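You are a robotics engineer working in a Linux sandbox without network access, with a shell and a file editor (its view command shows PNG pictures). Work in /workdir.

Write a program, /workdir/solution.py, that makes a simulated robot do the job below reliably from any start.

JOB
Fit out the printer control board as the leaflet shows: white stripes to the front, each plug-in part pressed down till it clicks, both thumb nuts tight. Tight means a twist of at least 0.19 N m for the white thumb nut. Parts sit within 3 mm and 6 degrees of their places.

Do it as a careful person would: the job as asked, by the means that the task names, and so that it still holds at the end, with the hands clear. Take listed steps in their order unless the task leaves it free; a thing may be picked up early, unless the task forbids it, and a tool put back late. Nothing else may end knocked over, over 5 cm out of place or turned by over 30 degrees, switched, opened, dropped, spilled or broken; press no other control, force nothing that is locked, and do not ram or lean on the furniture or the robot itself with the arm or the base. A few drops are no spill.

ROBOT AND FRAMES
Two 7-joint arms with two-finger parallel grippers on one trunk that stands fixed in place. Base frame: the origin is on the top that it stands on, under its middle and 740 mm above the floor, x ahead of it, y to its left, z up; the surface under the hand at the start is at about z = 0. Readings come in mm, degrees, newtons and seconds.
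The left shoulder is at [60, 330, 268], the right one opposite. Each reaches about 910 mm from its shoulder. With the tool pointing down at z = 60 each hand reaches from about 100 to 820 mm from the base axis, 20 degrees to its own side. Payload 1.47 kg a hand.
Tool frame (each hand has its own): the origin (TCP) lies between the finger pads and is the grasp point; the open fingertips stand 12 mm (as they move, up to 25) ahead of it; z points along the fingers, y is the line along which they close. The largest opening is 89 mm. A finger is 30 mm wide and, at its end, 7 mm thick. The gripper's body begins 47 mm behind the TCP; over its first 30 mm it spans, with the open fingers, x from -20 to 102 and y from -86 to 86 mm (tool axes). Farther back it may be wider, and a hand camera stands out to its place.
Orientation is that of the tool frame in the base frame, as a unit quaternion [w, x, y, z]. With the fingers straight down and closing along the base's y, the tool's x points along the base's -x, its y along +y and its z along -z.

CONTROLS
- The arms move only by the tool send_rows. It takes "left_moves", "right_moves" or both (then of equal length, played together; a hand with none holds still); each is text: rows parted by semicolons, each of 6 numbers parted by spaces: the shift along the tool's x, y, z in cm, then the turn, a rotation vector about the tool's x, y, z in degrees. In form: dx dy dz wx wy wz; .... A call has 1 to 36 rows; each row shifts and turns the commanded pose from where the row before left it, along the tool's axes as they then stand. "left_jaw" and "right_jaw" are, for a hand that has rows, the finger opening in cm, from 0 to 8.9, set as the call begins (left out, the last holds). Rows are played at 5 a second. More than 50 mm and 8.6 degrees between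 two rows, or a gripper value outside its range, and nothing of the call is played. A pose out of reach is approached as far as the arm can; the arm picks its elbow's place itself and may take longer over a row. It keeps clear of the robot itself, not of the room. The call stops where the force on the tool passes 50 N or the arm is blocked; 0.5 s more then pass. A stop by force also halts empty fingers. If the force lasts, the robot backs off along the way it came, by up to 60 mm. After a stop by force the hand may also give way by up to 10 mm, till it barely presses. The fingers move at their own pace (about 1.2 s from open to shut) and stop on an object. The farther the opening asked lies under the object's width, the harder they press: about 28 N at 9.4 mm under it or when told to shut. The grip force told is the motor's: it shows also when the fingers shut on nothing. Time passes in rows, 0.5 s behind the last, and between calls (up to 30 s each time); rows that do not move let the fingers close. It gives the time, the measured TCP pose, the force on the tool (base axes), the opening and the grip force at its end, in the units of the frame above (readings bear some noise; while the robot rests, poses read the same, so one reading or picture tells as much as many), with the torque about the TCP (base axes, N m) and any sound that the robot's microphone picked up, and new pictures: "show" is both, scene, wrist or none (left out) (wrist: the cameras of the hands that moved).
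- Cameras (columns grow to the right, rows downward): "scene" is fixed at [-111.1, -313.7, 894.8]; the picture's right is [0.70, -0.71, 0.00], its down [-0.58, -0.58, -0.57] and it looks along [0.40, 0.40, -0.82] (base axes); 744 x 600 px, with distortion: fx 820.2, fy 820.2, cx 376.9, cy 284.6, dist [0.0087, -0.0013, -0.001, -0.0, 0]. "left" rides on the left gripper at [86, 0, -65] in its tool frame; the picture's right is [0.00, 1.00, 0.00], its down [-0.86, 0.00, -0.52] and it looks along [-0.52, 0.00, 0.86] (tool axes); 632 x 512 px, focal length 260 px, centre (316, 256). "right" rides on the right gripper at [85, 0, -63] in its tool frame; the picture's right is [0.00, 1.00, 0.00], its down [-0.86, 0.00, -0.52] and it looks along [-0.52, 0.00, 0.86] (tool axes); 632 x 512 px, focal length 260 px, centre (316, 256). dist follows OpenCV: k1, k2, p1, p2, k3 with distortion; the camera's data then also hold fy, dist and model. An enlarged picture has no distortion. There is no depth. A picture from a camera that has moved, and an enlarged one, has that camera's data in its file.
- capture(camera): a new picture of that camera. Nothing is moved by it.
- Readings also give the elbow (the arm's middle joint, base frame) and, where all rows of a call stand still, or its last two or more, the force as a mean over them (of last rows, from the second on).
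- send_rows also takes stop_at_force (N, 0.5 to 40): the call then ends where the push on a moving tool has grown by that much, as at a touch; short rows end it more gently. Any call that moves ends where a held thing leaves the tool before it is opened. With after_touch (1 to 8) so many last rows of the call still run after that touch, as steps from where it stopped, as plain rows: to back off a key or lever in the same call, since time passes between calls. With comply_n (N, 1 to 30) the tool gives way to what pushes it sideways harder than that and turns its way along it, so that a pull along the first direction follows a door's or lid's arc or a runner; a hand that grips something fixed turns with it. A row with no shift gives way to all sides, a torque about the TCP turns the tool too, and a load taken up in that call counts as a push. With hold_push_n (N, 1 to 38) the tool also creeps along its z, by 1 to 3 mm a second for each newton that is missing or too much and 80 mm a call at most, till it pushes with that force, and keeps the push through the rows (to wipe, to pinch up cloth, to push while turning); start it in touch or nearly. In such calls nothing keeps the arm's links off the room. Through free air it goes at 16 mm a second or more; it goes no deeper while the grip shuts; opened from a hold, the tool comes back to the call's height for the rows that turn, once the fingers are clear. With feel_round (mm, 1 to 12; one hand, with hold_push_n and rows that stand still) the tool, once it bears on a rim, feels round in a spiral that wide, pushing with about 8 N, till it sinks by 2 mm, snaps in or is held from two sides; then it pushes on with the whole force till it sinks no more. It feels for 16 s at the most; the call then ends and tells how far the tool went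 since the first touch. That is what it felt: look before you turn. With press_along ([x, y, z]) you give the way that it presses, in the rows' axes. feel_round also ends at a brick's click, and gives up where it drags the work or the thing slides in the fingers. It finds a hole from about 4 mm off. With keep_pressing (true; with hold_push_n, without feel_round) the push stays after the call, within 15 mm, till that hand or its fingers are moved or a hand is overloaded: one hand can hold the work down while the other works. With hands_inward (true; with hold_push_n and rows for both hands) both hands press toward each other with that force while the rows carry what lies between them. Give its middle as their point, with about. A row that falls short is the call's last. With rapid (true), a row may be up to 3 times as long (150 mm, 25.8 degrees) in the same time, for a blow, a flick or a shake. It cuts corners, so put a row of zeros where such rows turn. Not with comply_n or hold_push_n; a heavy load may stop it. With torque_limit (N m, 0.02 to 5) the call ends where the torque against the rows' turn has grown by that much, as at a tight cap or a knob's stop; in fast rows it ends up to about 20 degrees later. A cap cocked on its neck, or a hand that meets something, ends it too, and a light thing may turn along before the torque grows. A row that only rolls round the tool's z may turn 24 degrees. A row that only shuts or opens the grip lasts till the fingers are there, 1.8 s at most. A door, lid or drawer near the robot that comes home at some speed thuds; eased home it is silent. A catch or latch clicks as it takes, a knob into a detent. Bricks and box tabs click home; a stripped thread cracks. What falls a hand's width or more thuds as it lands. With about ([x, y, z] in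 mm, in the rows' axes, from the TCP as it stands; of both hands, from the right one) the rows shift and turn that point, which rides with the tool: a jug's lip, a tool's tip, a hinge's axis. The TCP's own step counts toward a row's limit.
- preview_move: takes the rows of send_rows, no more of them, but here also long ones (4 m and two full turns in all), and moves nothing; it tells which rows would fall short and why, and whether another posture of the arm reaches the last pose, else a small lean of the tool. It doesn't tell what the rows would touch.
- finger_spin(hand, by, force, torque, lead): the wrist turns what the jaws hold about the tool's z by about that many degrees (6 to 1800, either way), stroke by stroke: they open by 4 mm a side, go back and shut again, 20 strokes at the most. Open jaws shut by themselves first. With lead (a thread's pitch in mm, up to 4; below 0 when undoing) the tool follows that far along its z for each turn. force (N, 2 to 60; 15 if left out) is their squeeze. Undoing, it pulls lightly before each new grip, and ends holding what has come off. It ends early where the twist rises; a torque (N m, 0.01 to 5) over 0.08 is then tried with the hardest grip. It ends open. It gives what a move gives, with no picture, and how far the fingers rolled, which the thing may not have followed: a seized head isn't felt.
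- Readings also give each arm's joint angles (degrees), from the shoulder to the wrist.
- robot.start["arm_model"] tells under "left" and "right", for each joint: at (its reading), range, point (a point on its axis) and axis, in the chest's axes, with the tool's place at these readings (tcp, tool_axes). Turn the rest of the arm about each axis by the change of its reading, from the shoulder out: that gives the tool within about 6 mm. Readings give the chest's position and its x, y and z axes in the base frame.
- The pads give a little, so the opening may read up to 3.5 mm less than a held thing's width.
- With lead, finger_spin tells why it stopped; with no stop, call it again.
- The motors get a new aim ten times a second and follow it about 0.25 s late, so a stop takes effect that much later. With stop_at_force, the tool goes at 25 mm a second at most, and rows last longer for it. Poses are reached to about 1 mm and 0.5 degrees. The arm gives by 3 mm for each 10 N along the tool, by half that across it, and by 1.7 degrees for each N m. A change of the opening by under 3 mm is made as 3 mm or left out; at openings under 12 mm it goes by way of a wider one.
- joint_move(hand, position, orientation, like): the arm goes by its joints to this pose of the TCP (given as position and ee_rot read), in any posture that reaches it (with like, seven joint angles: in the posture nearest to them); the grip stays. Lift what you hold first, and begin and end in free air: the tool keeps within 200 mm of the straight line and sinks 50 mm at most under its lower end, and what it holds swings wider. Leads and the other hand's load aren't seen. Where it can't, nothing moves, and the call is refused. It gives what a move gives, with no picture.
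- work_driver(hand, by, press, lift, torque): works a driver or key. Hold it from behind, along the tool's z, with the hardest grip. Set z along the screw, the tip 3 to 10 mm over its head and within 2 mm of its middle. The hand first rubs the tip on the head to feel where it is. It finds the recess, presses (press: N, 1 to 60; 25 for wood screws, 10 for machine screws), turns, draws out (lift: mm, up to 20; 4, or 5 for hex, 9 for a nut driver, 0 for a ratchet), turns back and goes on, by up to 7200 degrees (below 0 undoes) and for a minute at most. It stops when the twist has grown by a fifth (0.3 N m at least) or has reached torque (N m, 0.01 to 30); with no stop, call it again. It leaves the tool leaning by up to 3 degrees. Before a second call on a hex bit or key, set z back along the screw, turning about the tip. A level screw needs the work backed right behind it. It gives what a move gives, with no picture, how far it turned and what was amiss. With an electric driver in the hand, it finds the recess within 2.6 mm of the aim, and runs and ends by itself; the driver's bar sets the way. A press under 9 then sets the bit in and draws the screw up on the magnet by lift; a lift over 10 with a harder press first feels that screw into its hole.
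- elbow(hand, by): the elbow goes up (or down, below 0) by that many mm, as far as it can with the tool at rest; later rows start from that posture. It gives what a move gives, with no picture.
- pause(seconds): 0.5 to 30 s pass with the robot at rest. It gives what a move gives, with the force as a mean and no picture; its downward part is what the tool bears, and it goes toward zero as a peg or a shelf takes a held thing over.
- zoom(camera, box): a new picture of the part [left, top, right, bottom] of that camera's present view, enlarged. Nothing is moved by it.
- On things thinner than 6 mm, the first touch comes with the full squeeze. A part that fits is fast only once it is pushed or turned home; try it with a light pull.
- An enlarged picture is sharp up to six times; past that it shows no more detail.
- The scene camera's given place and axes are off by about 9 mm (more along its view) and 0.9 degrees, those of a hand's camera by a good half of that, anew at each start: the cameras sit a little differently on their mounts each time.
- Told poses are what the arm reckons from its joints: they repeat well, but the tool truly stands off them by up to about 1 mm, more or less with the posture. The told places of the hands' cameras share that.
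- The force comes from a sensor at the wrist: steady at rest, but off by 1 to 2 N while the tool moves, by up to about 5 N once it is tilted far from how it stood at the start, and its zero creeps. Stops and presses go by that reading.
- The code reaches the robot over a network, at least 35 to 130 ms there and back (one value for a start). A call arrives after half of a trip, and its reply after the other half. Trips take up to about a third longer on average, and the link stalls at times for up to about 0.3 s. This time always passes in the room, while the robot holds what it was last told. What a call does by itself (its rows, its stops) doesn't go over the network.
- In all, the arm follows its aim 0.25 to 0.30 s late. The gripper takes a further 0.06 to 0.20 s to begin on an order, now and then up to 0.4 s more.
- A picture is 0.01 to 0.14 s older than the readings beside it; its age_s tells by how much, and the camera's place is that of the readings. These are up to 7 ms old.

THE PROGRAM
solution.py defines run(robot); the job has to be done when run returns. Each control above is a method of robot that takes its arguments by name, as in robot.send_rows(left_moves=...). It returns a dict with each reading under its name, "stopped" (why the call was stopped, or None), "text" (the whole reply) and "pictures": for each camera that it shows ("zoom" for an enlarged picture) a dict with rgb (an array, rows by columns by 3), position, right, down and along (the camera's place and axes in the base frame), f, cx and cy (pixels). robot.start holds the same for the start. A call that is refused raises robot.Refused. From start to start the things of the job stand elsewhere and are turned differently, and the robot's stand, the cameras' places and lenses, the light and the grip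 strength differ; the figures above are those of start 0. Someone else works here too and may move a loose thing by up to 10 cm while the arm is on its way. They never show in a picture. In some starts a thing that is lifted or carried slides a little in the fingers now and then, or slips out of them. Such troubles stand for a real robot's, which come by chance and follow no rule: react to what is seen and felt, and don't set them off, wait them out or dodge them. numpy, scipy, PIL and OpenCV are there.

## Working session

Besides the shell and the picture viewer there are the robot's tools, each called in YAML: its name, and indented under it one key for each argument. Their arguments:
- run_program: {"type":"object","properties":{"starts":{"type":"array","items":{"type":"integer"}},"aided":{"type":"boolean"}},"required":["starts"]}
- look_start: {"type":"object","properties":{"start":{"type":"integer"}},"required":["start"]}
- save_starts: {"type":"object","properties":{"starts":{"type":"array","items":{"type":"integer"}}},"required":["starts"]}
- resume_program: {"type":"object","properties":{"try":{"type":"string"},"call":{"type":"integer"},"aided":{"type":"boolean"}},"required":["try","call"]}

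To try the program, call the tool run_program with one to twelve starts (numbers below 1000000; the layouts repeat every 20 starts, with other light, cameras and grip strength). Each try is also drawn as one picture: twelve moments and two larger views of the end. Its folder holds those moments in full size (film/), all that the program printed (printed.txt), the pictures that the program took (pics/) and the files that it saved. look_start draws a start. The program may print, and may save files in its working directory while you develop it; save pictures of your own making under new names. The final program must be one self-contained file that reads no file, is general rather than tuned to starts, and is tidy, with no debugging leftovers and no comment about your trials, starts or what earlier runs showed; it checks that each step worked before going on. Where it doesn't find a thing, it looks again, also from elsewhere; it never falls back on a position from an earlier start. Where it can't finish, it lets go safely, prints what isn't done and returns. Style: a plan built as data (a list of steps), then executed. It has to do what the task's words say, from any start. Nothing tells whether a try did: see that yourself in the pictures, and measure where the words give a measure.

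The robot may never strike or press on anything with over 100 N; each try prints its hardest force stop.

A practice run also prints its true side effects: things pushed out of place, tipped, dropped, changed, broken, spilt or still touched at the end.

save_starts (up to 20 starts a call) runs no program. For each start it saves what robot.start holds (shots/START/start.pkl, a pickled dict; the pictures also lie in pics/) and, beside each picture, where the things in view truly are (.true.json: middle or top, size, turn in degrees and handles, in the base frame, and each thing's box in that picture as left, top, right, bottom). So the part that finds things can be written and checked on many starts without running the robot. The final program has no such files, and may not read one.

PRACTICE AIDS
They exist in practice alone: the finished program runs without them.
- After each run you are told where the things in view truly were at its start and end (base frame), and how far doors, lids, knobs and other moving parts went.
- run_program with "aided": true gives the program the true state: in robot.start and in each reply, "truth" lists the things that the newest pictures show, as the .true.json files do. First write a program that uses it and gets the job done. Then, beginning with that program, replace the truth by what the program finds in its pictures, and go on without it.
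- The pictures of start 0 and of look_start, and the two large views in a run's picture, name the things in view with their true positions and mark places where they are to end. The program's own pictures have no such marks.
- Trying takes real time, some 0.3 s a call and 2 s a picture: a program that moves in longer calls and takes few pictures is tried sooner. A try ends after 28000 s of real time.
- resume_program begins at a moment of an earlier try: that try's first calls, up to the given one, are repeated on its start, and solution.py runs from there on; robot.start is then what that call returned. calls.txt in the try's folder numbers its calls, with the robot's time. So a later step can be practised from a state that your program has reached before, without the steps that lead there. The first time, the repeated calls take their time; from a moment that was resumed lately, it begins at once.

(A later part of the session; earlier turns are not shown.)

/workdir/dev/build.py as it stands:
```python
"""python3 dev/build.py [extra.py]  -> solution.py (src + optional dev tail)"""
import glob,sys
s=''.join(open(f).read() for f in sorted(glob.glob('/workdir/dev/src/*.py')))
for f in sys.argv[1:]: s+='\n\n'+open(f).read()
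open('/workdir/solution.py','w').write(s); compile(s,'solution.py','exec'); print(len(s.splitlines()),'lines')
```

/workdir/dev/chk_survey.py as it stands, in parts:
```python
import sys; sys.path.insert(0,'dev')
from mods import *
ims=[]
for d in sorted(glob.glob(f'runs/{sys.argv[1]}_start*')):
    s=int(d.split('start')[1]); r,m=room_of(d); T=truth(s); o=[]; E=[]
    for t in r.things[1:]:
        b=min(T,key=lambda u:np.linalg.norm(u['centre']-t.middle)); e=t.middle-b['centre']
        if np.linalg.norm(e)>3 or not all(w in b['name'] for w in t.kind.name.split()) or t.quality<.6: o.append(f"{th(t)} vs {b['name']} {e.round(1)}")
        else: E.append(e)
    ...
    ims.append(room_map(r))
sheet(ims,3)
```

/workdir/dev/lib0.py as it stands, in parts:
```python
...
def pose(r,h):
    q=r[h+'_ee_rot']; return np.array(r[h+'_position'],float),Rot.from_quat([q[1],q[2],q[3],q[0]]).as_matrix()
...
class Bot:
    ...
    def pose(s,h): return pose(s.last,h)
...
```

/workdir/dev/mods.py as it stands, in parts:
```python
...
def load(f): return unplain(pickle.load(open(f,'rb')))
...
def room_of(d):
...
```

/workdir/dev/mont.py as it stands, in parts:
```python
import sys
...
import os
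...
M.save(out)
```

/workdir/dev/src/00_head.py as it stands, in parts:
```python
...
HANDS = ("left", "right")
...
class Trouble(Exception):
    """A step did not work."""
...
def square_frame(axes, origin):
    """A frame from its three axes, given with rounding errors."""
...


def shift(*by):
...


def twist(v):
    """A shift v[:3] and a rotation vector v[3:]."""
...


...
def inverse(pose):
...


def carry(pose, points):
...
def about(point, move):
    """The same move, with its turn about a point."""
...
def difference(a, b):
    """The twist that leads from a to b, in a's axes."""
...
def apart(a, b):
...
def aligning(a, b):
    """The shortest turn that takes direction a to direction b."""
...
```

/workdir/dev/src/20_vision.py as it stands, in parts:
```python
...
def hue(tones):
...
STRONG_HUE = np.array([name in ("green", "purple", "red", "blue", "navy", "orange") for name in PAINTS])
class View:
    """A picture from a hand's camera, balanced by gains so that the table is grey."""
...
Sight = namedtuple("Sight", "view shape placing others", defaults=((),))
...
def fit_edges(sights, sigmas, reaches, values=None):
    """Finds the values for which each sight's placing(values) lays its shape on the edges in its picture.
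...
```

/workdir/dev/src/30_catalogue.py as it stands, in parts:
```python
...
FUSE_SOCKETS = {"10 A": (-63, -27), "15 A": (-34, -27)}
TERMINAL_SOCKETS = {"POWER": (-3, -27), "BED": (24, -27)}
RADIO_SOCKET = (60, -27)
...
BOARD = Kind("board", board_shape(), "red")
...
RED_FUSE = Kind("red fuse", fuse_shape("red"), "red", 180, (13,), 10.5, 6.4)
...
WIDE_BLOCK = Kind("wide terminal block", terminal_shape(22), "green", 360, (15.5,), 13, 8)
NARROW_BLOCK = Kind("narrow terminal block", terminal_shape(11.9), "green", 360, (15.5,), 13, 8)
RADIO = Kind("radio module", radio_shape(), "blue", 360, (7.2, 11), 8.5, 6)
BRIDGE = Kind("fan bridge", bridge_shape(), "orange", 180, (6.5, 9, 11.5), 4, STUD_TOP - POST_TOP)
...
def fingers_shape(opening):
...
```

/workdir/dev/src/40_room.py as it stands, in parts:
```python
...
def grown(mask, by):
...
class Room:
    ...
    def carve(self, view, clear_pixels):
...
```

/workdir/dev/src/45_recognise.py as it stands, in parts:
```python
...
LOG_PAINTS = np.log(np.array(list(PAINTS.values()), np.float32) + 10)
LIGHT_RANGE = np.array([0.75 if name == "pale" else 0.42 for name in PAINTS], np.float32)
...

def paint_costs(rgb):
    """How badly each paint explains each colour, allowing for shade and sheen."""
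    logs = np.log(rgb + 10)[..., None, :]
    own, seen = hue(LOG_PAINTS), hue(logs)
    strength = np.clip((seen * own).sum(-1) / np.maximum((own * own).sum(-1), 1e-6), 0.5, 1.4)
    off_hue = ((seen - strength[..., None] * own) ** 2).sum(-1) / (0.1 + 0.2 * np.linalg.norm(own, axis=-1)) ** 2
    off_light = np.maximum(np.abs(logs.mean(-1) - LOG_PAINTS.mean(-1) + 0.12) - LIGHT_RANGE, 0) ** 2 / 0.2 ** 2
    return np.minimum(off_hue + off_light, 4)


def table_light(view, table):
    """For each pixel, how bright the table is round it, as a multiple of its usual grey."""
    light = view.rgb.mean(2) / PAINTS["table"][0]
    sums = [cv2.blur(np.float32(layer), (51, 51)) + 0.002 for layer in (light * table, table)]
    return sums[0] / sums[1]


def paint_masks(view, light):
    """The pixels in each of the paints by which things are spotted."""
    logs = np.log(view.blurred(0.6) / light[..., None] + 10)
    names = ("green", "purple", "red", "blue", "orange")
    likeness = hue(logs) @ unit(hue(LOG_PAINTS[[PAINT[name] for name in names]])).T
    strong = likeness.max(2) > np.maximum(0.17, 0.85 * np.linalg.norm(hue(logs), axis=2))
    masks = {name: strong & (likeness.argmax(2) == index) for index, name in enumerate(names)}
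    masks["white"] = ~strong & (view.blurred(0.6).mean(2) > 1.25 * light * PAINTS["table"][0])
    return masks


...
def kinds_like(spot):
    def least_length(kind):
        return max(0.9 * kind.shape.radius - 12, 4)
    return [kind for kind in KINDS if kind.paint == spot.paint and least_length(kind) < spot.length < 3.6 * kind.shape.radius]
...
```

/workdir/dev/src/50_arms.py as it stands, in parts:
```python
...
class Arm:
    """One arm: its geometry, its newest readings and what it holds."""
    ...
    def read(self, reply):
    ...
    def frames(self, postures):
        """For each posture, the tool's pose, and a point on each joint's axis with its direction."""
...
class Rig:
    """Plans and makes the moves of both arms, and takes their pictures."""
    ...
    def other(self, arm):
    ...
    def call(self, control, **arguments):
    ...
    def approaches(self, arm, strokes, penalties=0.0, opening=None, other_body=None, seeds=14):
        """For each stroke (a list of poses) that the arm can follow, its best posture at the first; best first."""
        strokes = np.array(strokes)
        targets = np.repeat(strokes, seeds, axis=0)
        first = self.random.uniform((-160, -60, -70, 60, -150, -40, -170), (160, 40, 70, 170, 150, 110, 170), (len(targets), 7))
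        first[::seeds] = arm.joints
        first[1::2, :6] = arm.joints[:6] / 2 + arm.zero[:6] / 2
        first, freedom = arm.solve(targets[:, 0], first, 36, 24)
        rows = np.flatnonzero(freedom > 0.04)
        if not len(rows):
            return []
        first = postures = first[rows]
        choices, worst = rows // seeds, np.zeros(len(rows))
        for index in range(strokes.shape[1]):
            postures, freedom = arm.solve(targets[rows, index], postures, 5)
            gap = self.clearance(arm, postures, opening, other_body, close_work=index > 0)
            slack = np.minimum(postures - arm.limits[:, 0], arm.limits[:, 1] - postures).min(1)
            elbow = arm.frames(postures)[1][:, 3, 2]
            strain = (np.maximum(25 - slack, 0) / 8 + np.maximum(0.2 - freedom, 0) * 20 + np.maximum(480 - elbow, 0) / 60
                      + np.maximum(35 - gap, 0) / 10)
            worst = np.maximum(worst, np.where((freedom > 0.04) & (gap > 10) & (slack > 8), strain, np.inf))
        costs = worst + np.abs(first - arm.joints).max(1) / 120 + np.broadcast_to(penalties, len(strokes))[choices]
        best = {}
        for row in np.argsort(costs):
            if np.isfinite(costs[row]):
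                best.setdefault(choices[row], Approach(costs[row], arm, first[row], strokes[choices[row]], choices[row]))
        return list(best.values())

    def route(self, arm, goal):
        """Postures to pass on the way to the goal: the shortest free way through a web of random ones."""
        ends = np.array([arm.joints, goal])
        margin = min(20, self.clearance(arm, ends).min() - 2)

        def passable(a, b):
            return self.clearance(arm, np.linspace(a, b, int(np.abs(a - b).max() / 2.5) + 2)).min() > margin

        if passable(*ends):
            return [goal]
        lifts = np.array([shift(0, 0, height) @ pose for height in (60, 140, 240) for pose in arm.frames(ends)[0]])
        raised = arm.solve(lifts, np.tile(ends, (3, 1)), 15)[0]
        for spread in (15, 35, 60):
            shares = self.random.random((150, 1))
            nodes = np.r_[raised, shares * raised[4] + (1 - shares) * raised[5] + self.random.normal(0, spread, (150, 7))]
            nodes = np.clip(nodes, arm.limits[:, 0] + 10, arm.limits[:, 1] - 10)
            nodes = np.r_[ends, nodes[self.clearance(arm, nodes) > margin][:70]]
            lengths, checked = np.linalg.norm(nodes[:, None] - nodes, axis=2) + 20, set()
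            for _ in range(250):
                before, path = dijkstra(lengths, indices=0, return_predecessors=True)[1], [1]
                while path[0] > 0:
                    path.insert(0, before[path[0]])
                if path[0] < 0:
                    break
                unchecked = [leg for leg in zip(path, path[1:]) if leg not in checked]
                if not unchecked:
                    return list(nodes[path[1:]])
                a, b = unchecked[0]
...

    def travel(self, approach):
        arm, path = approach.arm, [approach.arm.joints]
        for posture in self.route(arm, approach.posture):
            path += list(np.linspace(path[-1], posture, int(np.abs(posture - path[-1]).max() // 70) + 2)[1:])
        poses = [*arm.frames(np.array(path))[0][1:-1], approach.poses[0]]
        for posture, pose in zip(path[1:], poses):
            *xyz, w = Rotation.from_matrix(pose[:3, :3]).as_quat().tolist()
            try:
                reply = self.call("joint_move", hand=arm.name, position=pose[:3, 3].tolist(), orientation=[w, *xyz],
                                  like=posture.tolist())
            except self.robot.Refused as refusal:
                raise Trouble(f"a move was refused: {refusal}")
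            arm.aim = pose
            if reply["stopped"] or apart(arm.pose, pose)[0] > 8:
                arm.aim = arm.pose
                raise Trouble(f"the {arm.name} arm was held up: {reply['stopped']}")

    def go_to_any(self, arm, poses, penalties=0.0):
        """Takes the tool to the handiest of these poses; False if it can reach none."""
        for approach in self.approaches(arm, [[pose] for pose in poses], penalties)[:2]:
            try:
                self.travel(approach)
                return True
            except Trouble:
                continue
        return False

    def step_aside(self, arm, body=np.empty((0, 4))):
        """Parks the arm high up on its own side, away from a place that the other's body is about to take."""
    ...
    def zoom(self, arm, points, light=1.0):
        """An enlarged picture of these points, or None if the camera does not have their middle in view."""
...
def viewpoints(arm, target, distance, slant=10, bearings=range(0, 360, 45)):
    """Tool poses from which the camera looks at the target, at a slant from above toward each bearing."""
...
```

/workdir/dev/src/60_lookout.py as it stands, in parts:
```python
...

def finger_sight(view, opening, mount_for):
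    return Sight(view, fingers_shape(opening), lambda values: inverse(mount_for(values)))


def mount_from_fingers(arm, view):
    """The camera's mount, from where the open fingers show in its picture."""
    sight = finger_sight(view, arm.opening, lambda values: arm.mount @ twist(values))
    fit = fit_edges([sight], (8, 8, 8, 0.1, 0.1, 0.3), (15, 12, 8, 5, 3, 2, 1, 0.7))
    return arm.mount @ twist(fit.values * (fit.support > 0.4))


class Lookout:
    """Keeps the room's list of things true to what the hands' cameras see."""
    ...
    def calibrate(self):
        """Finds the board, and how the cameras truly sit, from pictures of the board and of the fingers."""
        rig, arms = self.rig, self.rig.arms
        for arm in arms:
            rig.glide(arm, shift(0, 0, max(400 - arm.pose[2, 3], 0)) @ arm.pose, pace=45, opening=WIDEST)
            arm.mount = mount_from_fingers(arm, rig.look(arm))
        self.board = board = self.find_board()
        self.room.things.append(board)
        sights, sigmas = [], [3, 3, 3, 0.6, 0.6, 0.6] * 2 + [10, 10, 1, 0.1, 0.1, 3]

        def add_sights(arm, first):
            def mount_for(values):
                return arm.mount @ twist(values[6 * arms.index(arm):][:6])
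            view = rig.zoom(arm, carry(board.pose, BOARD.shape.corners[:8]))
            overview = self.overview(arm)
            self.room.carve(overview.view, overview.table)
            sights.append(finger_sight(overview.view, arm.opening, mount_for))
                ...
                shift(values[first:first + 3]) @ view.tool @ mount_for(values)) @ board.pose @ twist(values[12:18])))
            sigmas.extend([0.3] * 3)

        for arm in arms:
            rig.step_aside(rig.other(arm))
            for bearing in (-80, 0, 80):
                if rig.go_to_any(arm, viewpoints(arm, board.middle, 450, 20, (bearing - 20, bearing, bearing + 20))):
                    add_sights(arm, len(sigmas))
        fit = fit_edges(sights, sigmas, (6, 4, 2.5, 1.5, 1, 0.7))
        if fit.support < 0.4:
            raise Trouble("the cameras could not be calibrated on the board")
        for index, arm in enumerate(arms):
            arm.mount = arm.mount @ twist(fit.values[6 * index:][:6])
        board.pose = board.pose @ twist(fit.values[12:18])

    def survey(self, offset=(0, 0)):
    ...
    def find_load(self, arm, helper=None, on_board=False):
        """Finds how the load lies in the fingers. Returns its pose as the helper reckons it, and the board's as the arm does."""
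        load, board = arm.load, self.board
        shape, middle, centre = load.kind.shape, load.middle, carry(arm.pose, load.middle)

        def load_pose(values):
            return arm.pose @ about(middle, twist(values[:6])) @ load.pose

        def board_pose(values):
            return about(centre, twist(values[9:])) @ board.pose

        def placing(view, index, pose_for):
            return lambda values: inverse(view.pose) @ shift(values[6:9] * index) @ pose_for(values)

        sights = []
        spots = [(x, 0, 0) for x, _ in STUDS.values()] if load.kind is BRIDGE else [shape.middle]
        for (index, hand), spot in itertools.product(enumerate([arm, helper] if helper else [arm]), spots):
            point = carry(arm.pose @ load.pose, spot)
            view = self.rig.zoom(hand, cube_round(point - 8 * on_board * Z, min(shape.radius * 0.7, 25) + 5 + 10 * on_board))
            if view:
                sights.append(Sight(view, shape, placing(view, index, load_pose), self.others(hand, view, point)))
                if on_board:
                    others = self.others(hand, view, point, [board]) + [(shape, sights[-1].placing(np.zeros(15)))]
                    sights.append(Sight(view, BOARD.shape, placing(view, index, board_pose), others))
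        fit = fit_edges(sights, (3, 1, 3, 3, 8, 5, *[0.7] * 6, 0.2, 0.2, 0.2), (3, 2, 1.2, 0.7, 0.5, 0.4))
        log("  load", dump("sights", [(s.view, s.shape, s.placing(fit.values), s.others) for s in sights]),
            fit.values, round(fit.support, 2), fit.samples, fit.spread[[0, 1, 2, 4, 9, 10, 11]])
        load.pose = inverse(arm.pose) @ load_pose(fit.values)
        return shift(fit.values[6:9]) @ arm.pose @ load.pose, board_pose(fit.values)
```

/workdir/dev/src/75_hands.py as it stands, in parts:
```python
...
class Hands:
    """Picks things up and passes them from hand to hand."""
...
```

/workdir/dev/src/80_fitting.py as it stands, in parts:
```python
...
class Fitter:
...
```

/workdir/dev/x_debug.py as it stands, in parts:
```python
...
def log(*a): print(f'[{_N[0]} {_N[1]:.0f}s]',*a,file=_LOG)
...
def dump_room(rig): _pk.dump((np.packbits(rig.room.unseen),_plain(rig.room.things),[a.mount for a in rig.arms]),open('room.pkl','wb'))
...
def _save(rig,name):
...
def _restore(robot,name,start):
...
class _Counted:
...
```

View /workdir/view/a.png

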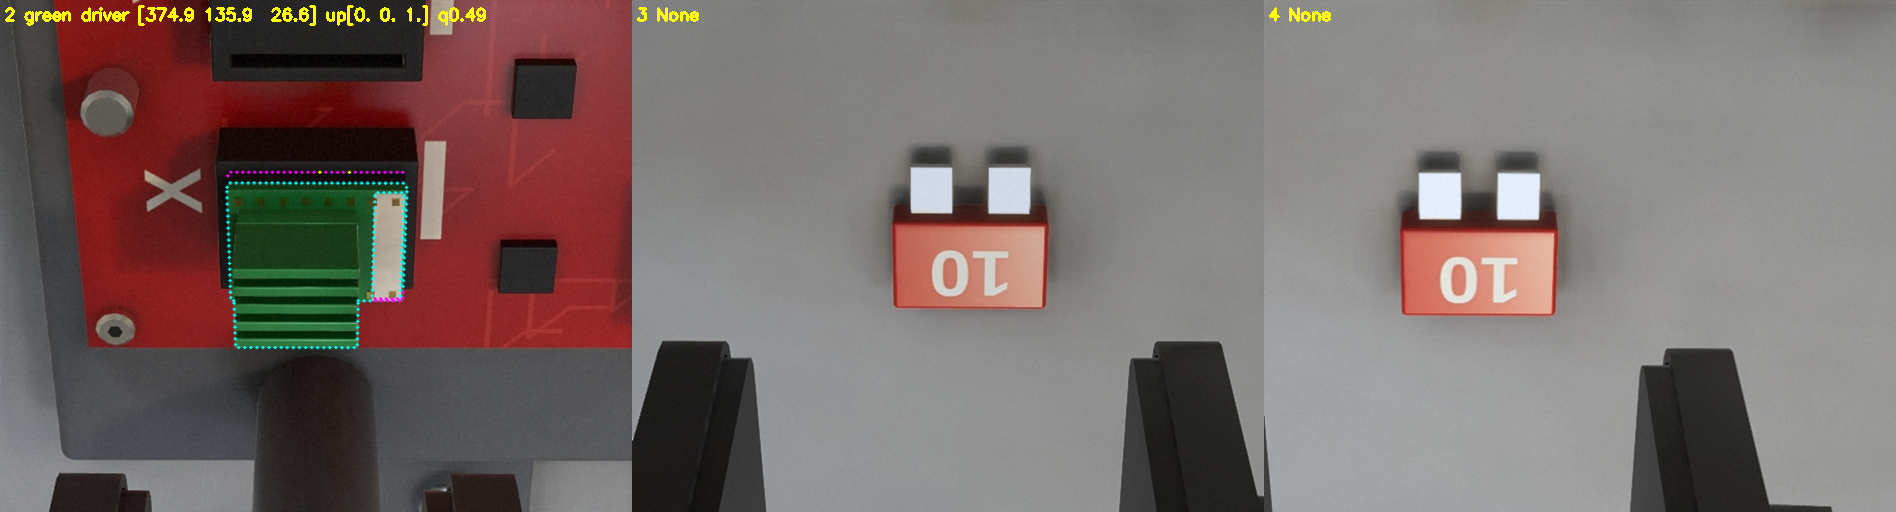

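```bash
cd /workdir && head -24 runs/009_start0/calls.txt | awk '{printf "%s ",$4}'; echo; python3 - <<'EOF'
import sys; sys.path.insert(0,'/workdir/dev')
from mods import *
r,m=room_of('runs/009_start0')
st=pickle.load(open('shots/0/start.pkl','rb'))
for n,mm in zip(HANDS,m):
    a=Arm(n,st); print(n,difference(a.mount,mm))
print(r.things[0].pose)
for f in sorted(glob.glob('runs/009_start0/pics/*.json'))[:18]:
    j=json.load(open(f)); print(f[-16:],j.get('position'),j.get('along'),j.get('f'))
EOF
python3 dev/mont.py view/a.png 4 0.6 $(ls runs/009_start0/pics/*.png | sed -n '5,16p')
```

```text
send_rows capture send_rows capture capture zoom joint_move joint_move joint_move joint_move zoom capture joint_move zoom capture joint_move zoom capture joint_move joint_move zoom capture joint_move zoom 
left [ 0.88 -5.17 -0.37 -0.06 -0.01 -0.15]
right [  2.01   2.96 -13.11  -0.06   0.2   -0.09]
[[  0.     1.     0.   355.09]
 [ -1.     0.    -0.    79.9 ]
 [ -0.    -0.     1.    -0.48]
 [  0.     0.     0.     1.  ]]
cs/000_left.json [265.9, 168.6, 392.0] [0.5206, 0.0027, -0.8538] 260.4
s/000_right.json [346.0, -169.5, 359.3] [0.518, 0.0016, -0.8554] 260.4
s/000_scene.json [-111.1, -313.7, 894.8] [0.4041, 0.3998, -0.8227] 820.2
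cs/002_left.json [265.6, 169.1, 464.6] [0.5218, 0.0015, -0.8531] 260.4
s/004_right.json [345.6, -169.5, 464.6] [0.5193, 0.0032, -0.8546] 260.4
cs/005_left.json [265.7, 168.9, 464.7] [0.5207, 0.0029, -0.8537] 260.4
cs/006_zoom.json [265.7, 169.0, 464.7] [0.5208, 0.0026, -0.8537] 894.6
cs/012_zoom.json [278.1, 208.6, 455.2] [0.1717, -0.2958, -0.9397] 1082.9
cs/013_left.json [278.0, 208.6, 455.2] [0.172, -0.2958, -0.9396] 260.4
cs/016_zoom.json [213.5, 130.4, 455.2] [0.3252, -0.1154, -0.9386] 1294.6
cs/017_left.json [213.5, 130.5, 455.3] [0.3252, -0.1161, -0.9385] 260.4
cs/019_zoom.json [281.5, -48.3, 455.0] [0.1695, 0.298, -0.9394] 1082.9
cs/020_left.json [281.4, -48.2, 455.2] [0.1699, 0.2974, -0.9395] 260.4
cs/024_zoom.json [275.9, 213.3, 441.3] [0.1694, -0.2965, -0.9399] 1084.1
s/025_right.json [276.0, 213.0, 441.2] [0.1692, -0.2957, -0.9402] 260.4
cs/027_zoom.json [210.8, 130.3, 441.2] [0.3204, -0.1176, -0.9399] 1285.9
s/028_right.json [210.9, 130.4, 441.4] [0.3204, -0.1176, -0.9399] 260.4
cs/034_zoom.json [384.6, -70.5, 441.0] [-0.0589, 0.3375, -0.9395] 1143.1
```

View /workdir/view/a.png

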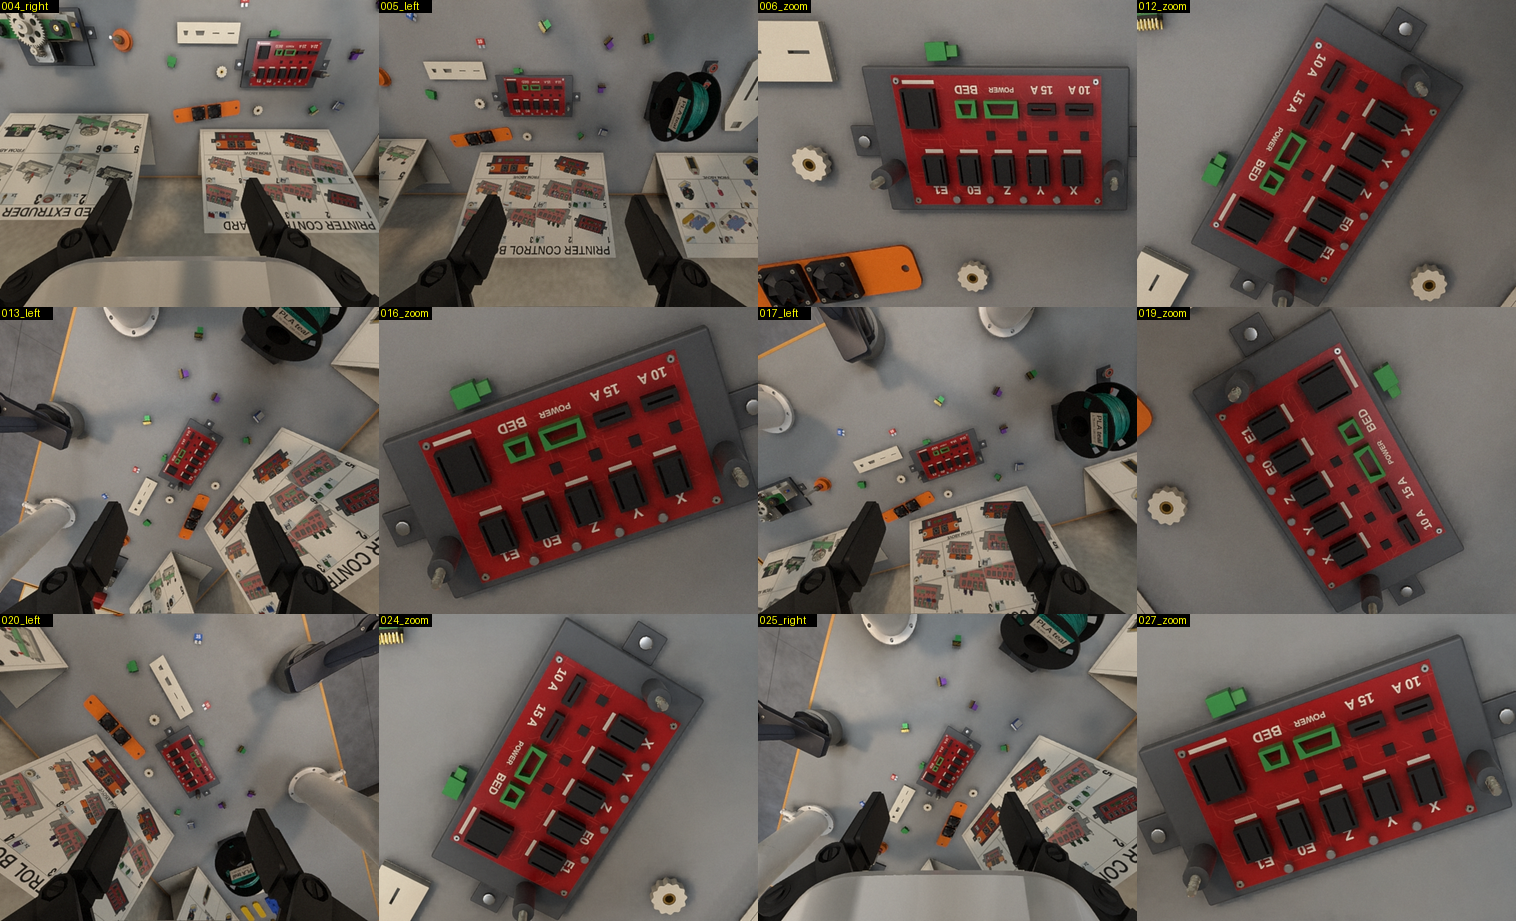

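```bash
cd /workdir && cat > dev/t1.py <<'EOF'
import sys; sys.path.insert(0,'/workdir/dev')
from mods import *
d='runs/009_start0'
r,m=room_of(d)
st=pickle.load(open('shots/0/start.pkl','rb')); arms=[Arm(n,st) for n in HANDS]; m0=[a.mount for a in arms]
def pic(n,i,mount):
    f=glob.glob(f'{d}/pics/{n:03d}_*.json')[0]; j=json.load(open(f)); j['rgb']=cv2.imread(f[:-4]+'png')[...,::-1]
    cam=square_frame([j[k] for k in ('right','down','along')],j['position']); return View(j,cam@inverse(m0[i]),mount,1.1)
B=r.things[0].pose
for i,ns in ((0,(12,16,19)),(1,(24,27,34))):
    for n in ns:
        v=pic(n,i,m[i]); f=fit_edges([Sight(v,BOARD.shape,lambda x:inverse(v.pose)@B@twist(x))],(5,5,5,.01,.01,1),(6,4,2.5,1.5,1,.7)); print(n,f.values,round(f.support,2))
        v=pic(n+1,i,m[i]); f=fit_edges([finger_sight(v,88,lambda x:m[i]@twist(x))],(5,5,5,.01,.01,1),(4,2.5,1.5,1,.7)); print('   fingers',f.values,round(f.support,2))
EOF
python3 dev/t1.py; sed -n '1,/SURVEYED/p' runs/009_start0/log.txt | grep -v 'q0.[6-9]' | cut -c1-150
```

```text
12 [-0.35 -1.69 -0.47  0.   -0.    0.04] 0.92
   fingers [0.04 0.11 0.9  0.   0.   0.05] 0.91
16 [ 0.15 -0.66 -0.07  0.   -0.    0.05] 0.95
   fingers [-0.02  0.26  0.91  0.   -0.   -0.05] 0.93
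19 [-1.75  1.1   0.12  0.    0.   -0.01] 0.91
   fingers [-0.18  0.19  0.66 -0.    0.   -0.13] 0.73
24 [-1.47 -0.1  -0.27  0.    0.   -0.03] 0.9
   fingers [-0.06  0.06  1.03 -0.    0.   -0.08] 0.91
27 [-0.44 -0.52  0.15 -0.   -0.    0.02] 0.95
   fingers [-0.13 -0.01  1.   -0.    0.   -0.22] 0.87
34 [ 0.6   1.73  0.51  0.   -0.    0.05] 0.81
   fingers [-0.15  0.01  1.12 -0.   -0.   -0.27] 0.81
[1 1s]     reply send_rows None | left joints allow a turn about the tool's z of: [100.0, -360.0]
[2 3s]     reply send_rows None | right joints allow a turn about the tool's z of: [330.0, -80.0]
[17 32s]   rec 002_rec 1 [290.  41.] -> narrow terminal block [288.3  42.6   6.1] up[1.   0.02 0.01] q0.57
[17 32s]   rec 004_rec 1 [469. 207.] -> narrow terminal block [467.5 209.3  12.8] up[ 0.16  0.11 -0.98] q0.52
[17 32s]   rec 006_rec 1 [495. -91.] -> red fuse [ 496.7 -100.1    9.7] up[-1.    0.04 -0.01] q0.00
[17 32s]   rec 007_rec 1 [495. -52.] -> red fuse [484.9 -62.8   4.3] up[-0.13  0.97  0.19] q0.28
[17 32s]   rec 008_rec 1 [447. -43.] -> red fuse [449.1 -34.7   2.7] up[ 0.01  1.   -0.  ] q0.12
[17 32s]   rec 010_rec 1 [472. -15.] -> red fuse [463.2 -13.5   2.7] up[ 0.01  1.   -0.  ] q0.07
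[18 40s]   rec 014_rec 2 [288.  43.] -> narrow terminal block [289.   39.7   6.1] up[ 1.   -0.02  0.  ] q0.52
[20 45s]   rec 018_rec 1 [283. 539.] -> red fuse [287.2 537.9   9.8] up[-0.99  0.01  0.12] q0.14
[20 45s]   rec 019_rec 1 [327. 539.] -> red fuse [325.1 538.9   4.1] up[-0.12  0.99 -0.04] q0.14
[21 48s]   rec 020_rec 2 [467. 209.] -> green driver [475.  208.5   7.4] up[ 0.98 -0.01 -0.18] q0.50
[21 48s]   rec 024_rec 1 [389. 529.] -> None
[21 48s]   rec 025_rec 1 [344. 534.] -> None
[21 48s]   rec 026_rec 1 [296. 533.] -> None
[21 48s]   rec 027_rec 1 [318. 538.] -> None
[21 48s]   rec 028_rec 1 [280. 541.] -> red fuse [274.3 543.4   4.9] up[-0.17  0.94  0.29] q0.00
[21 48s]   rec 029_rec 1 [408. 543.] -> red fuse [412.6 539.3  12.1] up[-0.95 -0.12 -0.29] q0.13
[21 48s]   rec 030_rec 1 [366. 546.] -> None
[24 62s]   rec 034_rec 1 [ -45. -264.] -> None
[24 62s]   rec 035_rec 1 [ -45. -105.] -> fan bridge [-45.4  -0.5  21. ] up[-0.    0.98 -0.21] q0.00
[25 65s]   rec 036_rec 1 [ 304. -332.] -> red fuse [ 302.8 -323.6    3.6] up[-0.1   1.    0.01] q0.14
[25 65s]   rec 037_rec 1 [ 288. -404.] -> thumb nut [ 296.7 -414.4   13.6] up[0.48 0.88 0.  ] q0.17
[26 68s]   rec 038_rec 1 [ 252. -506.] -> None
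[26 68s]   rec 039_rec 1 [ 306. -333.] -> red fuse [ 305.2 -320.5    4.3] up[0.18 0.98 0.  ] q0.13
[26 68s]   rec 040_rec 1 [ 490. -219.] -> red fuse [ 485.5 -215.6    9.7] up[0.04 0.14 0.99] q0.28
[26 68s]   rec 041_rec 1 [ 471. -207.] -> red fuse [ 475.  -207.4    9.6] up[0.02 0.   1.  ] q0.23
[26 68s]   rec 042_rec 1 [ 273. -409.] -> radio module [ 285.9 -414.1   14. ] up[-0.08  0.97  0.23] q0.09
[26 68s]   rec 043_rec 1 [ 294. -503.] -> None
[26 68s]   rec 044_rec 1 [ 257. -431.] -> thumb nut [ 268.9 -428.9   13.8] up[0.53 0.84 0.08] q0.26
[26 68s]   rec 045_rec 1 [ 290. -404.] -> thumb nut [ 294.  -411.5   14.2] up[ 0.33  0.94 -0.06] q0.22
[26 68s]   rec 046_rec 1 [ 532. -325.] -> plug holder [ 560.5 -377.     6.4] up[-0.01  0.01  1.  ] q0.12
[26 68s]   rec 047_rec 1 [ 290. -308.] -> None
[26 68s] SURVEYED 26.27445604
```

```bash
cd /workdir && python3 - <<'EOF'
p='dev/src/45_recognise.py'; s=open(p).read()
a=s.index("def paint_costs"); b=s.index("def table_light")
s=s[:a]+'''def paint_costs(rgb):
    """How badly each paint explains each colour, allowing for shade and glare."""
    logs = np.log(rgb + 10)

    def costs(paint_logs, weakest, light_range):
        own, seen = hue(paint_logs), hue(logs)
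        size, along = (own * own).sum(1), seen @ own.T
        strength = np.clip(along / np.maximum(size, 1e-6), weakest, 1.4)
        off_hue = (seen * seen).sum(-1, keepdims=True) - 2 * strength * along + strength ** 2 * size
        off_light = np.maximum(np.abs(logs.mean(-1, keepdims=True) - paint_logs.mean(1) + 0.12) - light_range, 0)
        return off_hue / (0.1 + 0.2 * np.sqrt(size)) ** 2 + (off_light / 0.2) ** 2

    in_glare = np.where(STRONG_HUE, costs(np.log(np.exp(LOG_PAINTS) + 70), 0.6, 0.4) + 0.2, 4)
    return np.minimum(np.minimum(costs(LOG_PAINTS, 0.5, LIGHT_RANGE), in_glare), 4)


'''+s[b:]
s=s.replace("return max(0.9 * kind.shape.radius - 12, 4)","return 0.35 * kind.shape.radius if kind.shape.radius > 30 else 4")
s=s.replace('''    masks["white"] =''','''    masks["red"] &= ~grown(ndimage.binary_erosion(masks["orange"]), 4)
    masks["white"] =''')
open(p,'w').write(s)
p='dev/src/60_lookout.py'; s=open(p).read()
a=s.index("        sights, sigmas = [], [3, 3, 3, 0.6"); b=s.index("        fit = fit_edges(sights, sigmas, (6, 4")
s=s[:a]+'''        sights, sigmas = [], [3, 3, 3, 0.6, 0.6, 0.6] * 2 + [10, 10, 1, 0.1, 0.1, 3] + [0.15, 0.15, 0.3, 2, 2, 2] * 2

        def add_sights(arm, first):
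            own = 6 * arms.index(arm)
            view = rig.zoom(arm, carry(board.pose, BOARD.shape.corners[:8]))
            overview = self.overview(arm)
            self.room.carve(overview.view, overview.table)
            sights.append(Sight(overview.view, fingers_shape(arm.opening), lambda values: inverse(
                arm.mount @ twist(values[own:][:6])) @ about(Z * 5, twist(values[18 + own:][:6]))))
            sights.append(Sight(view, BOARD.shape, lambda values: inverse(
                shift(values[first:][:3]) @ view.pose @ twist(values[own:][:6])) @ board.pose @ twist(values[12:18])))
            sigmas.extend([0.3] * 3)

        for arm in arms:
            rig.step_aside(rig.other(arm))
            for distance, bearings in ((450, (-100, -80, -60)), (450, (-20, 0, 20)), (450, (60, 80, 100)), (250, (-40, 0, 40))):
                if rig.go_to_any(arm, viewpoints(arm, board.middle, distance, 20, bearings)):
                    add_sights(arm, len(sigmas))
'''+s[b:]
s=s.replace('''        if fit.support < 0.4:
            raise Trouble("the cam''','''        log("calib", fit.values.reshape(-1, 6), fit.support)
        if fit.support < 0.4:
            raise Trouble("the cam''')
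s=s.replace('''def finger_sight(view, opening, mount_for):
    return Sight(view, fingers_shape(opening), lambda values: inverse(mount_for(values)))


''','').replace("sight = finger_sight(view, arm.opening, lambda values: arm.mount @ twist(values))","sight = Sight(view, fingers_shape(arm.opening), lambda values: inverse(arm.mount @ twist(values)))")
s=s.replace('fit.values.reshape(-1, 6)','fit.values[:30].reshape(-1, 6), fit.values[30:]')
open(p,'w').write(s)
EOF
cat > dev/x_test.py <<'EOF'
def run(robot):
    robot=_Counted(robot)
    try:
        rig=Rig(robot); eyes=Lookout(rig); hands=Hands(rig,eyes); fitter=Fitter(rig,eyes,hands)
        eyes.calibrate(); eyes.survey(); dump_room(rig); log('SURVEYED',_tm.process_time())
        for i,(f,k,p) in enumerate([(fitter.plug,RED_FUSE,FUSE_SOCKETS['10 A']),(fitter.plug,WIDE_BLOCK,TERMINAL_SOCKETS['POWER']),(fitter.plug,NARROW_BLOCK,TERMINAL_SOCKETS['BED']),(fitter.plug,RADIO,RADIO_SOCKET),(fitter.lay,BRIDGE,(0,20))]):
            _save(rig,f'state{robot.n}.pkl'); log('=====',k.name,robot.n); f(k,p)
        _save(rig,f'state{robot.n}.pkl'); log('=====',robot.n)
    except Exception: log(_tb.format_exc())
EOF
python3 dev/build.py dev/x_debug.py dev/x_test.py; cat > dev/lg.sh <<'EOF'
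#!/bin/bash
# lg.sh [run-dir] [from-pattern] [width]
d=${1:-$(ls -d runs/* | tail -1)}; [ -d "$d" ] || d=$(ls -d runs/$1* | head -1); echo $d
sed -n "/${2:-.}/,\$p" $d/log.txt | sed 's/np.float64//g; s/  */ /g; s/\[ /[/g; s/ \]/]/g; s/reply send_rows None | //' | cut -c1-${3:-190}
EOF
chmod +x dev/lg.sh; python3 dev/show.py 013_start0 3 -r
```

```text
1671 lines
```

run_program:
  starts: [0]

```text
start 0: the program ran to its end; ended at 83 s after 101 calls; force stops 0; side effects: cb fuse ten is still touched; picture: runs/014_start0/film.png
truly, at the start (base frame, mm): orange fan bridge middle [482.0, -112.0, 8.0], turned 99.0 degrees; green motor driver middle [220.0, 358.0, 7.0], turned 115.0 degrees; green motor driver middle [475.0, 210.0, 7.0], turned -136.0 degrees; green motor driver middle [197.0, 116.0, 7.0], turned 124.0 degrees; purple motor driver middle [229.0, 268.0, 7.0], turned 44.0 degrees; purple motor driver middle [331.0, 261.0, 7.0], turned 2.0 degrees; blue radio module middle [461.0, 280.0, 7.0], turned -16.0 degrees; red fuse middle [232.0, -41.0, 3.0], turned -88.0 degrees; blue fuse middle [180.0, -181.0, 3.0], turned -35.0 degrees; wide terminal block middle [350.0, -211.0, 6.0], turned -106.0 degrees; narrow terminal block middle [289.0, 41.0, 6.0], turned 67.0 degrees; white thumb nut middle [474.0, 41.0, 8.0], turned -113.0 degrees; white thumb nut middle [372.0, -80.0, 8.0], turned -63.0 degrees; white plug holder middle [290.0, -120.0, 5.0], turned -90.0 degrees; clogged drive shaft middle [305.0, -330.0, 39.0], turned -90.0 degrees; orange shaft holder middle [305.0, -330.0, 8.0], turned -90.0 degrees
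truly, at the end (base frame, mm): orange fan bridge middle [482.0, -112.0, 8.0], turned 99.0 degrees; green motor driver middle [220.0, 358.0, 7.0], turned 115.0 degrees; green motor driver middle [475.0, 210.0, 7.0], turned -136.0 degrees; green motor driver middle [197.0, 116.0, 7.0], turned 124.0 degrees; purple motor driver middle [229.0, 268.0, 7.0], turned 44.0 degrees; purple motor driver middle [331.0, 261.0, 7.0], turned 2.0 degrees; blue radio module middle [461.0, 280.0, 7.0], turned -16.0 degrees; red fuse middle [312.0, 67.0, 235.0], turned 70.0 degrees; blue fuse middle [180.0, -181.0, 3.0], turned -35.0 degrees; wide terminal block middle [350.0, -211.0, 6.0], turned -106.0 degrees; narrow terminal block middle [289.0, 41.0, 6.0], turned 67.0 degrees; white thumb nut middle [474.0, 41.0, 8.0], turned -113.0 degrees; white thumb nut middle [372.0, -80.0, 8.0], turned -63.0 degrees; white plug holder middle [290.0, -120.0, 5.0], turned -90.0 degrees; teal filament spool middle [365.0, 435.0, 84.0], turned 0.0 degrees; leaflet middle [634.0, 80.0, 133.0], turned -90.0 degrees
```

```bash
cd /workdir && grep -A6 calib runs/014_start0/log.txt; python3 dev/chk_survey.py 014; dev/lg.sh 014 SURVEYED
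```

```text
[15 28s] calib [[-0.15 -0.25 -0.08 -0.11  0.03 -0.03]
 [-0.44 -0.26 -0.15 -0.11  0.21 -0.  ]
 [ 0.16  0.3  -0.51  0.   -0.04 -0.04]
 [-0.    0.   -0.03  0.05 -0.34  0.2 ]
 [ 0.02  0.01 -0.01 -0.02 -0.13  0.07]] [ 0.27  0.06  0.01  0.18 -0.05  0.11  0.11 -0.37 -0.1  -0.11 -0.06  0.03 -0.31  0.16 -0.15 -0.15  0.26  0.14] 0.9127205199628597
[19 36s]   rec 002_rec 1 [289.  41.] -> narrow terminal block [288.1  41.    6. ] up[1.   0.   0.02] q0.61
[19 36s]   rec 003_rec 1 [194. 123.] -> green driver [196.3 116.    7.3] up[ 0.98 -0.   -0.19] q0.74
0 14 things; rms [1.06 0.56 0.56] ['[36 83s] TROUBLE a move was refused: it found no way there; nothing moved']
runs/014_start0
[27 64s] SURVEYED 19.410925433
[27 64s] ===== red fuse 87
[30 72s] rec 038_rec 2 [231. -41.] -> red fuse [232.2 -41.8 3.] up[0. 1. -0.04] q0.77
[30 72s] pick right [0. 23.2 -5. 69.28 69.28 -69.28] ((19.0), (17.28000259399414)) 6
[31 74s] err [-0.37 0.17 -0. -0.39 -0.01 0.16] 30.8
[32 75s] err [-0.09 -0.37 0.12 -0.28 0.11 0.16] [0. -0.1 -0.1]
[33 77s] closed 18.8 [0. -0.1 0.1] [0.01 -0.17 0.12 -0.05 -0. 0.05]
[34 78s] lifted 18.8 [0. 0. -0.2]
[34 78s] load 040_sights [-1.72 -0.18 1.87 0.05 0.85 0.37 0. 0. 0. 0. 0. 0. 0. 0. 0.] 0.76 135 [0.53 0.04 0.51 0.45 0.7 0.7 0.7]
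[34 78s] meet 3.449972223153456 [230.07 -89.14 135.97] [0. 0.71 -0.7] 1.839839768062886 1 [25.23 -5.24 -20.78 167.85 -102.98 -44.82 -156.05] [33.81 -33.52 24.28 164.15 86.4 34.35 -12.34]
[36 83s] TROUBLE a move was refused: it found no way there; nothing moved
[36 83s] Traceback (most recent call last):
 File "solution.py", line 1047, in travel
 reply = self.call("joint_move", hand=arm.name, position=pose[:3, 3].tolist(), orientation=[w, *xyz],
 like=posture.tolist())
 File "solution.py", line 1634, in call
 r=_call(self,control,**k); _N[0]+=1; _N[1]=r['clock']
 File "solution.py", line 956, in call
 reply = getattr(self.robot, control)(**arguments)
 File "solution.py", line 1659, in f
 def f(**a): s.n+=1; return getattr(s.r,k)(**a)
 ~~~~~~~~~~~~~~^^^^^
 return self._answer()
 ~~~~~~~~~~~~^^
Refused: it found no way there; nothing moved

During handling of the above exception, another exception occurred:

Traceback (most recent call last):
 File "solution.py", line 1669, in run
 _save(rig,f'state{robot.n}.pkl'); log('=====',k.name,robot.n); f(k,p)
 ~^^^^^
 File "solution.py", line 1599, in plug
 arm = self.fetch(kind)
 File "solution.py", line 1535, in fetch
 return self.hands.pass_on(arm)
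 ~~~~~~~~~~~~~~~~~~^^^^^
 File "solution.py", line 1502, in pass_on
 rig.travel(offer)
 ~~~~~~~~~~^^^^^^^
 File "solution.py", line 1050, in travel
 raise Trouble(f"a move was refused: {refusal}")
<run_path>.Trouble: a move was refused: it found no way there; nothing moved
```

```bash
cd /workdir && python3 - <<'EOF'
p='dev/src/60_lookout.py'; s=open(p).read()
s=s.replace('''            for distance, bearings in ((450, (-100, -80, -60)), (450, (-20, 0, 20)), (450, (60, 80, 100)), (250, (-40, 0, 40))):
                if rig.go_to_any(arm, viewpoints(arm, board.middle, distance, 20, bearings)):
''','''            for bearing in (-85, 0, 85):
                if rig.go_to_any(arm, viewpoints(arm, board.middle, 450, 20, (bearing - 20, bearing, bearing + 20))):
''')
s=s.replace('''            return arm.pose @ about(middle, twist(values[:6])) @ load.pose
''','''            return arm.pose @ axes @ twist(values[:6]) @ inverse(axes) @ load.pose
''')
s=s.replace('''        shape, middle, centre = load.kind.shape, load.middle, carry(arm.pose, load.middle)
''','''        shape, centre = load.kind.shape, carry(arm.pose, load.middle)
        axes = shift(load.middle) @ aligning(Z, (load.middle - arm.mount[:3, 3]) * (1, 0, 1))
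''')
s=s.replace("(3, 1, 3, 3, 8, 5, *[0.7] * 6","(3, 1, 3 if helper else 0.25, 3, 8, 3, *[0.7] * 6")
open(p,'w').write(s)
p='dev/src/50_arms.py'; s=open(p).read()
s=s.replace("costs = worst + np.abs(first - arm.joints).max(1) / 120 + np.broadcast_to(penalties, len(strokes))[choices]",
"""way = np.linalg.norm((first - arm.joints) / (120, 120, 120, 120, 90, 90, 220), axis=1) * (2 if arm.load else 1)
        costs = worst + way + np.broadcast_to(penalties, len(strokes))[choices]""")
s=s.replace('''    def route(self, arm, goal):
        """Postures to pass on the way to the goal: the shortest free way through a web of random ones."""''','''    def route(self, arm, goal, straight):
        """Postures to pass on the way to the goal: the shortest free way through a web of random ones."""''')
s=s.replace("        if passable(*ends):\n            return [goal]","        if straight and passable(*ends):\n            return [goal]")
s=s.replace("axis=2) + 20, set()\n","axis=2) + 20, set()\n            lengths[0, 1] = np.inf\n")
a=s.index("    def travel(self"); b=s.index("    def go_to_any")
s=s[:a]+'''    def swing(self, arm, posture, pose):
        """One move by the joints. False if the robot refuses it."""
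        *xyz, w = Rotation.from_matrix(pose[:3, :3]).as_quat().tolist()
        try:
            reply = self.call("joint_move", hand=arm.name, position=pose[:3, 3].tolist(), orientation=[w, *xyz],
                              like=posture.tolist())
        except self.robot.Refused as refusal:
            log("REFUSED", refusal, arm.joints, posture, arm.pose[:3, 3], pose[:3, 3])
            return False
        arm.aim = pose
        if reply["stopped"] or apart(arm.pose, pose)[0] > 8:
            arm.aim = arm.pose
            raise Trouble(f"the {arm.name} arm was held up: {reply['stopped']}")
        if np.abs(arm.joints - posture).max() > 10: log("POSTURE", arm.joints, posture)
        return True

    def travel(self, approach):
        arm = approach.arm
        for straight in (True, False, False):
            path = [arm.joints]
            for posture in self.route(arm, approach.posture, straight):
                path += list(np.linspace(path[-1], posture, int(np.abs(posture - path[-1]).max() // 70) + 2)[1:])
            poses = [*arm.frames(np.array(path))[0][1:-1], approach.poses[0]]
            if all(self.swing(arm, posture, pose) for posture, pose in zip(path[1:], poses)):
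                return
        raise Trouble(f"the {arm.name} arm's moves were refused")

'''+s[b:]
open(p,'w').write(s)
EOF
cat > dev/x_test.py <<'EOF'
START,TRY,CALL,FIRST=0,'014_start0',87,0
def run(robot):
    robot=_Counted(robot,CALL)
    try:
        rig,eyes=_restore(robot,f'{TRY}/state{CALL}.pkl',START); hands=Hands(rig,eyes); fitter=Fitter(rig,eyes,hands)
        for i,(f,k,p) in enumerate([(fitter.plug,RED_FUSE,FUSE_SOCKETS['10 A']),(fitter.plug,WIDE_BLOCK,TERMINAL_SOCKETS['POWER']),(fitter.plug,NARROW_BLOCK,TERMINAL_SOCKETS['BED']),(fitter.plug,RADIO,RADIO_SOCKET),(fitter.lay,BRIDGE,(0,20))][FIRST:]):
            _save(rig,f'state{robot.n}.pkl'); log('=====',k.name,robot.n); f(k,p)
        _save(rig,f'state{robot.n}.pkl'); log('=====',robot.n)
    except Exception: log(_tb.format_exc()[-600:])
EOF
python3 dev/build.py dev/x_debug.py dev/x_test.py
```

```text
1684 lines
```

resume_program:
  try: "014_start0"
  call: 87

```text
start 0: the program ran to its end; ended at 138 s after 46 calls; force stops 0; side effects: none; picture: runs/015_start0/film.png
truly, at the start (base frame, mm): orange fan bridge middle [482.0, -112.0, 8.0], turned 99.0 degrees; green motor driver middle [220.0, 358.0, 7.0], turned 115.0 degrees; green motor driver middle [475.0, 210.0, 7.0], turned -136.0 degrees; green motor driver middle [197.0, 116.0, 7.0], turned 124.0 degrees; purple motor driver middle [229.0, 268.0, 7.0], turned 44.0 degrees; purple motor driver middle [331.0, 261.0, 7.0], turned 2.0 degrees; blue radio module middle [461.0, 280.0, 7.0], turned -16.0 degrees; red fuse middle [232.0, -41.0, 3.0], turned -88.0 degrees; blue fuse middle [180.0, -181.0, 3.0], turned -35.0 degrees; wide terminal block middle [350.0, -211.0, 6.0], turned -106.0 degrees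; narrow terminal block middle [289.0, 41.0, 6.0], turned 67.0 degrees; white thumb nut middle [474.0, 41.0, 8.0], turned -113.0 degrees; white thumb nut middle [372.0, -80.0, 8.0], turned -63.0 degrees; white plug holder middle [290.0, -120.0, 5.0], turned -90.0 degrees; clogged drive shaft middle [305.0, -330.0, 39.0], turned -90.0 degrees; orange shaft holder middle [305.0, -330.0, 8.0], turned -90.0 degrees
truly, at the end (base frame, mm): orange fan bridge middle [482.0, -112.0, 8.0], turned 99.0 degrees; green motor driver middle [220.0, 358.0, 7.0], turned 115.0 degrees; green motor driver middle [475.0, 210.0, 7.0], turned -136.0 degrees; green motor driver middle [197.0, 116.0, 7.0], turned 124.0 degrees; purple motor driver middle [229.0, 268.0, 7.0], turned 44.0 degrees; purple motor driver middle [331.0, 261.0, 7.0], turned 2.0 degrees; blue radio module middle [461.0, 280.0, 7.0], turned -16.0 degrees; red fuse middle [328.0, 144.0, 24.0], turned 90.0 degrees; blue fuse middle [180.0, -181.0, 3.0], turned -35.0 degrees; wide terminal block middle [350.0, -211.0, 6.0], turned -106.0 degrees; narrow terminal block middle [289.0, 41.0, 6.0], turned 67.0 degrees; white thumb nut middle [474.0, 41.0, 8.0], turned -113.0 degrees; white thumb nut middle [372.0, -80.0, 8.0], turned -63.0 degrees; white plug holder middle [290.0, -120.0, 5.0], turned -90.0 degrees; clogged drive shaft middle [305.0, -330.0, 39.0], turned -90.0 degrees; orange shaft holder middle [305.0, -330.0, 8.0], turned -90.0 degrees
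```

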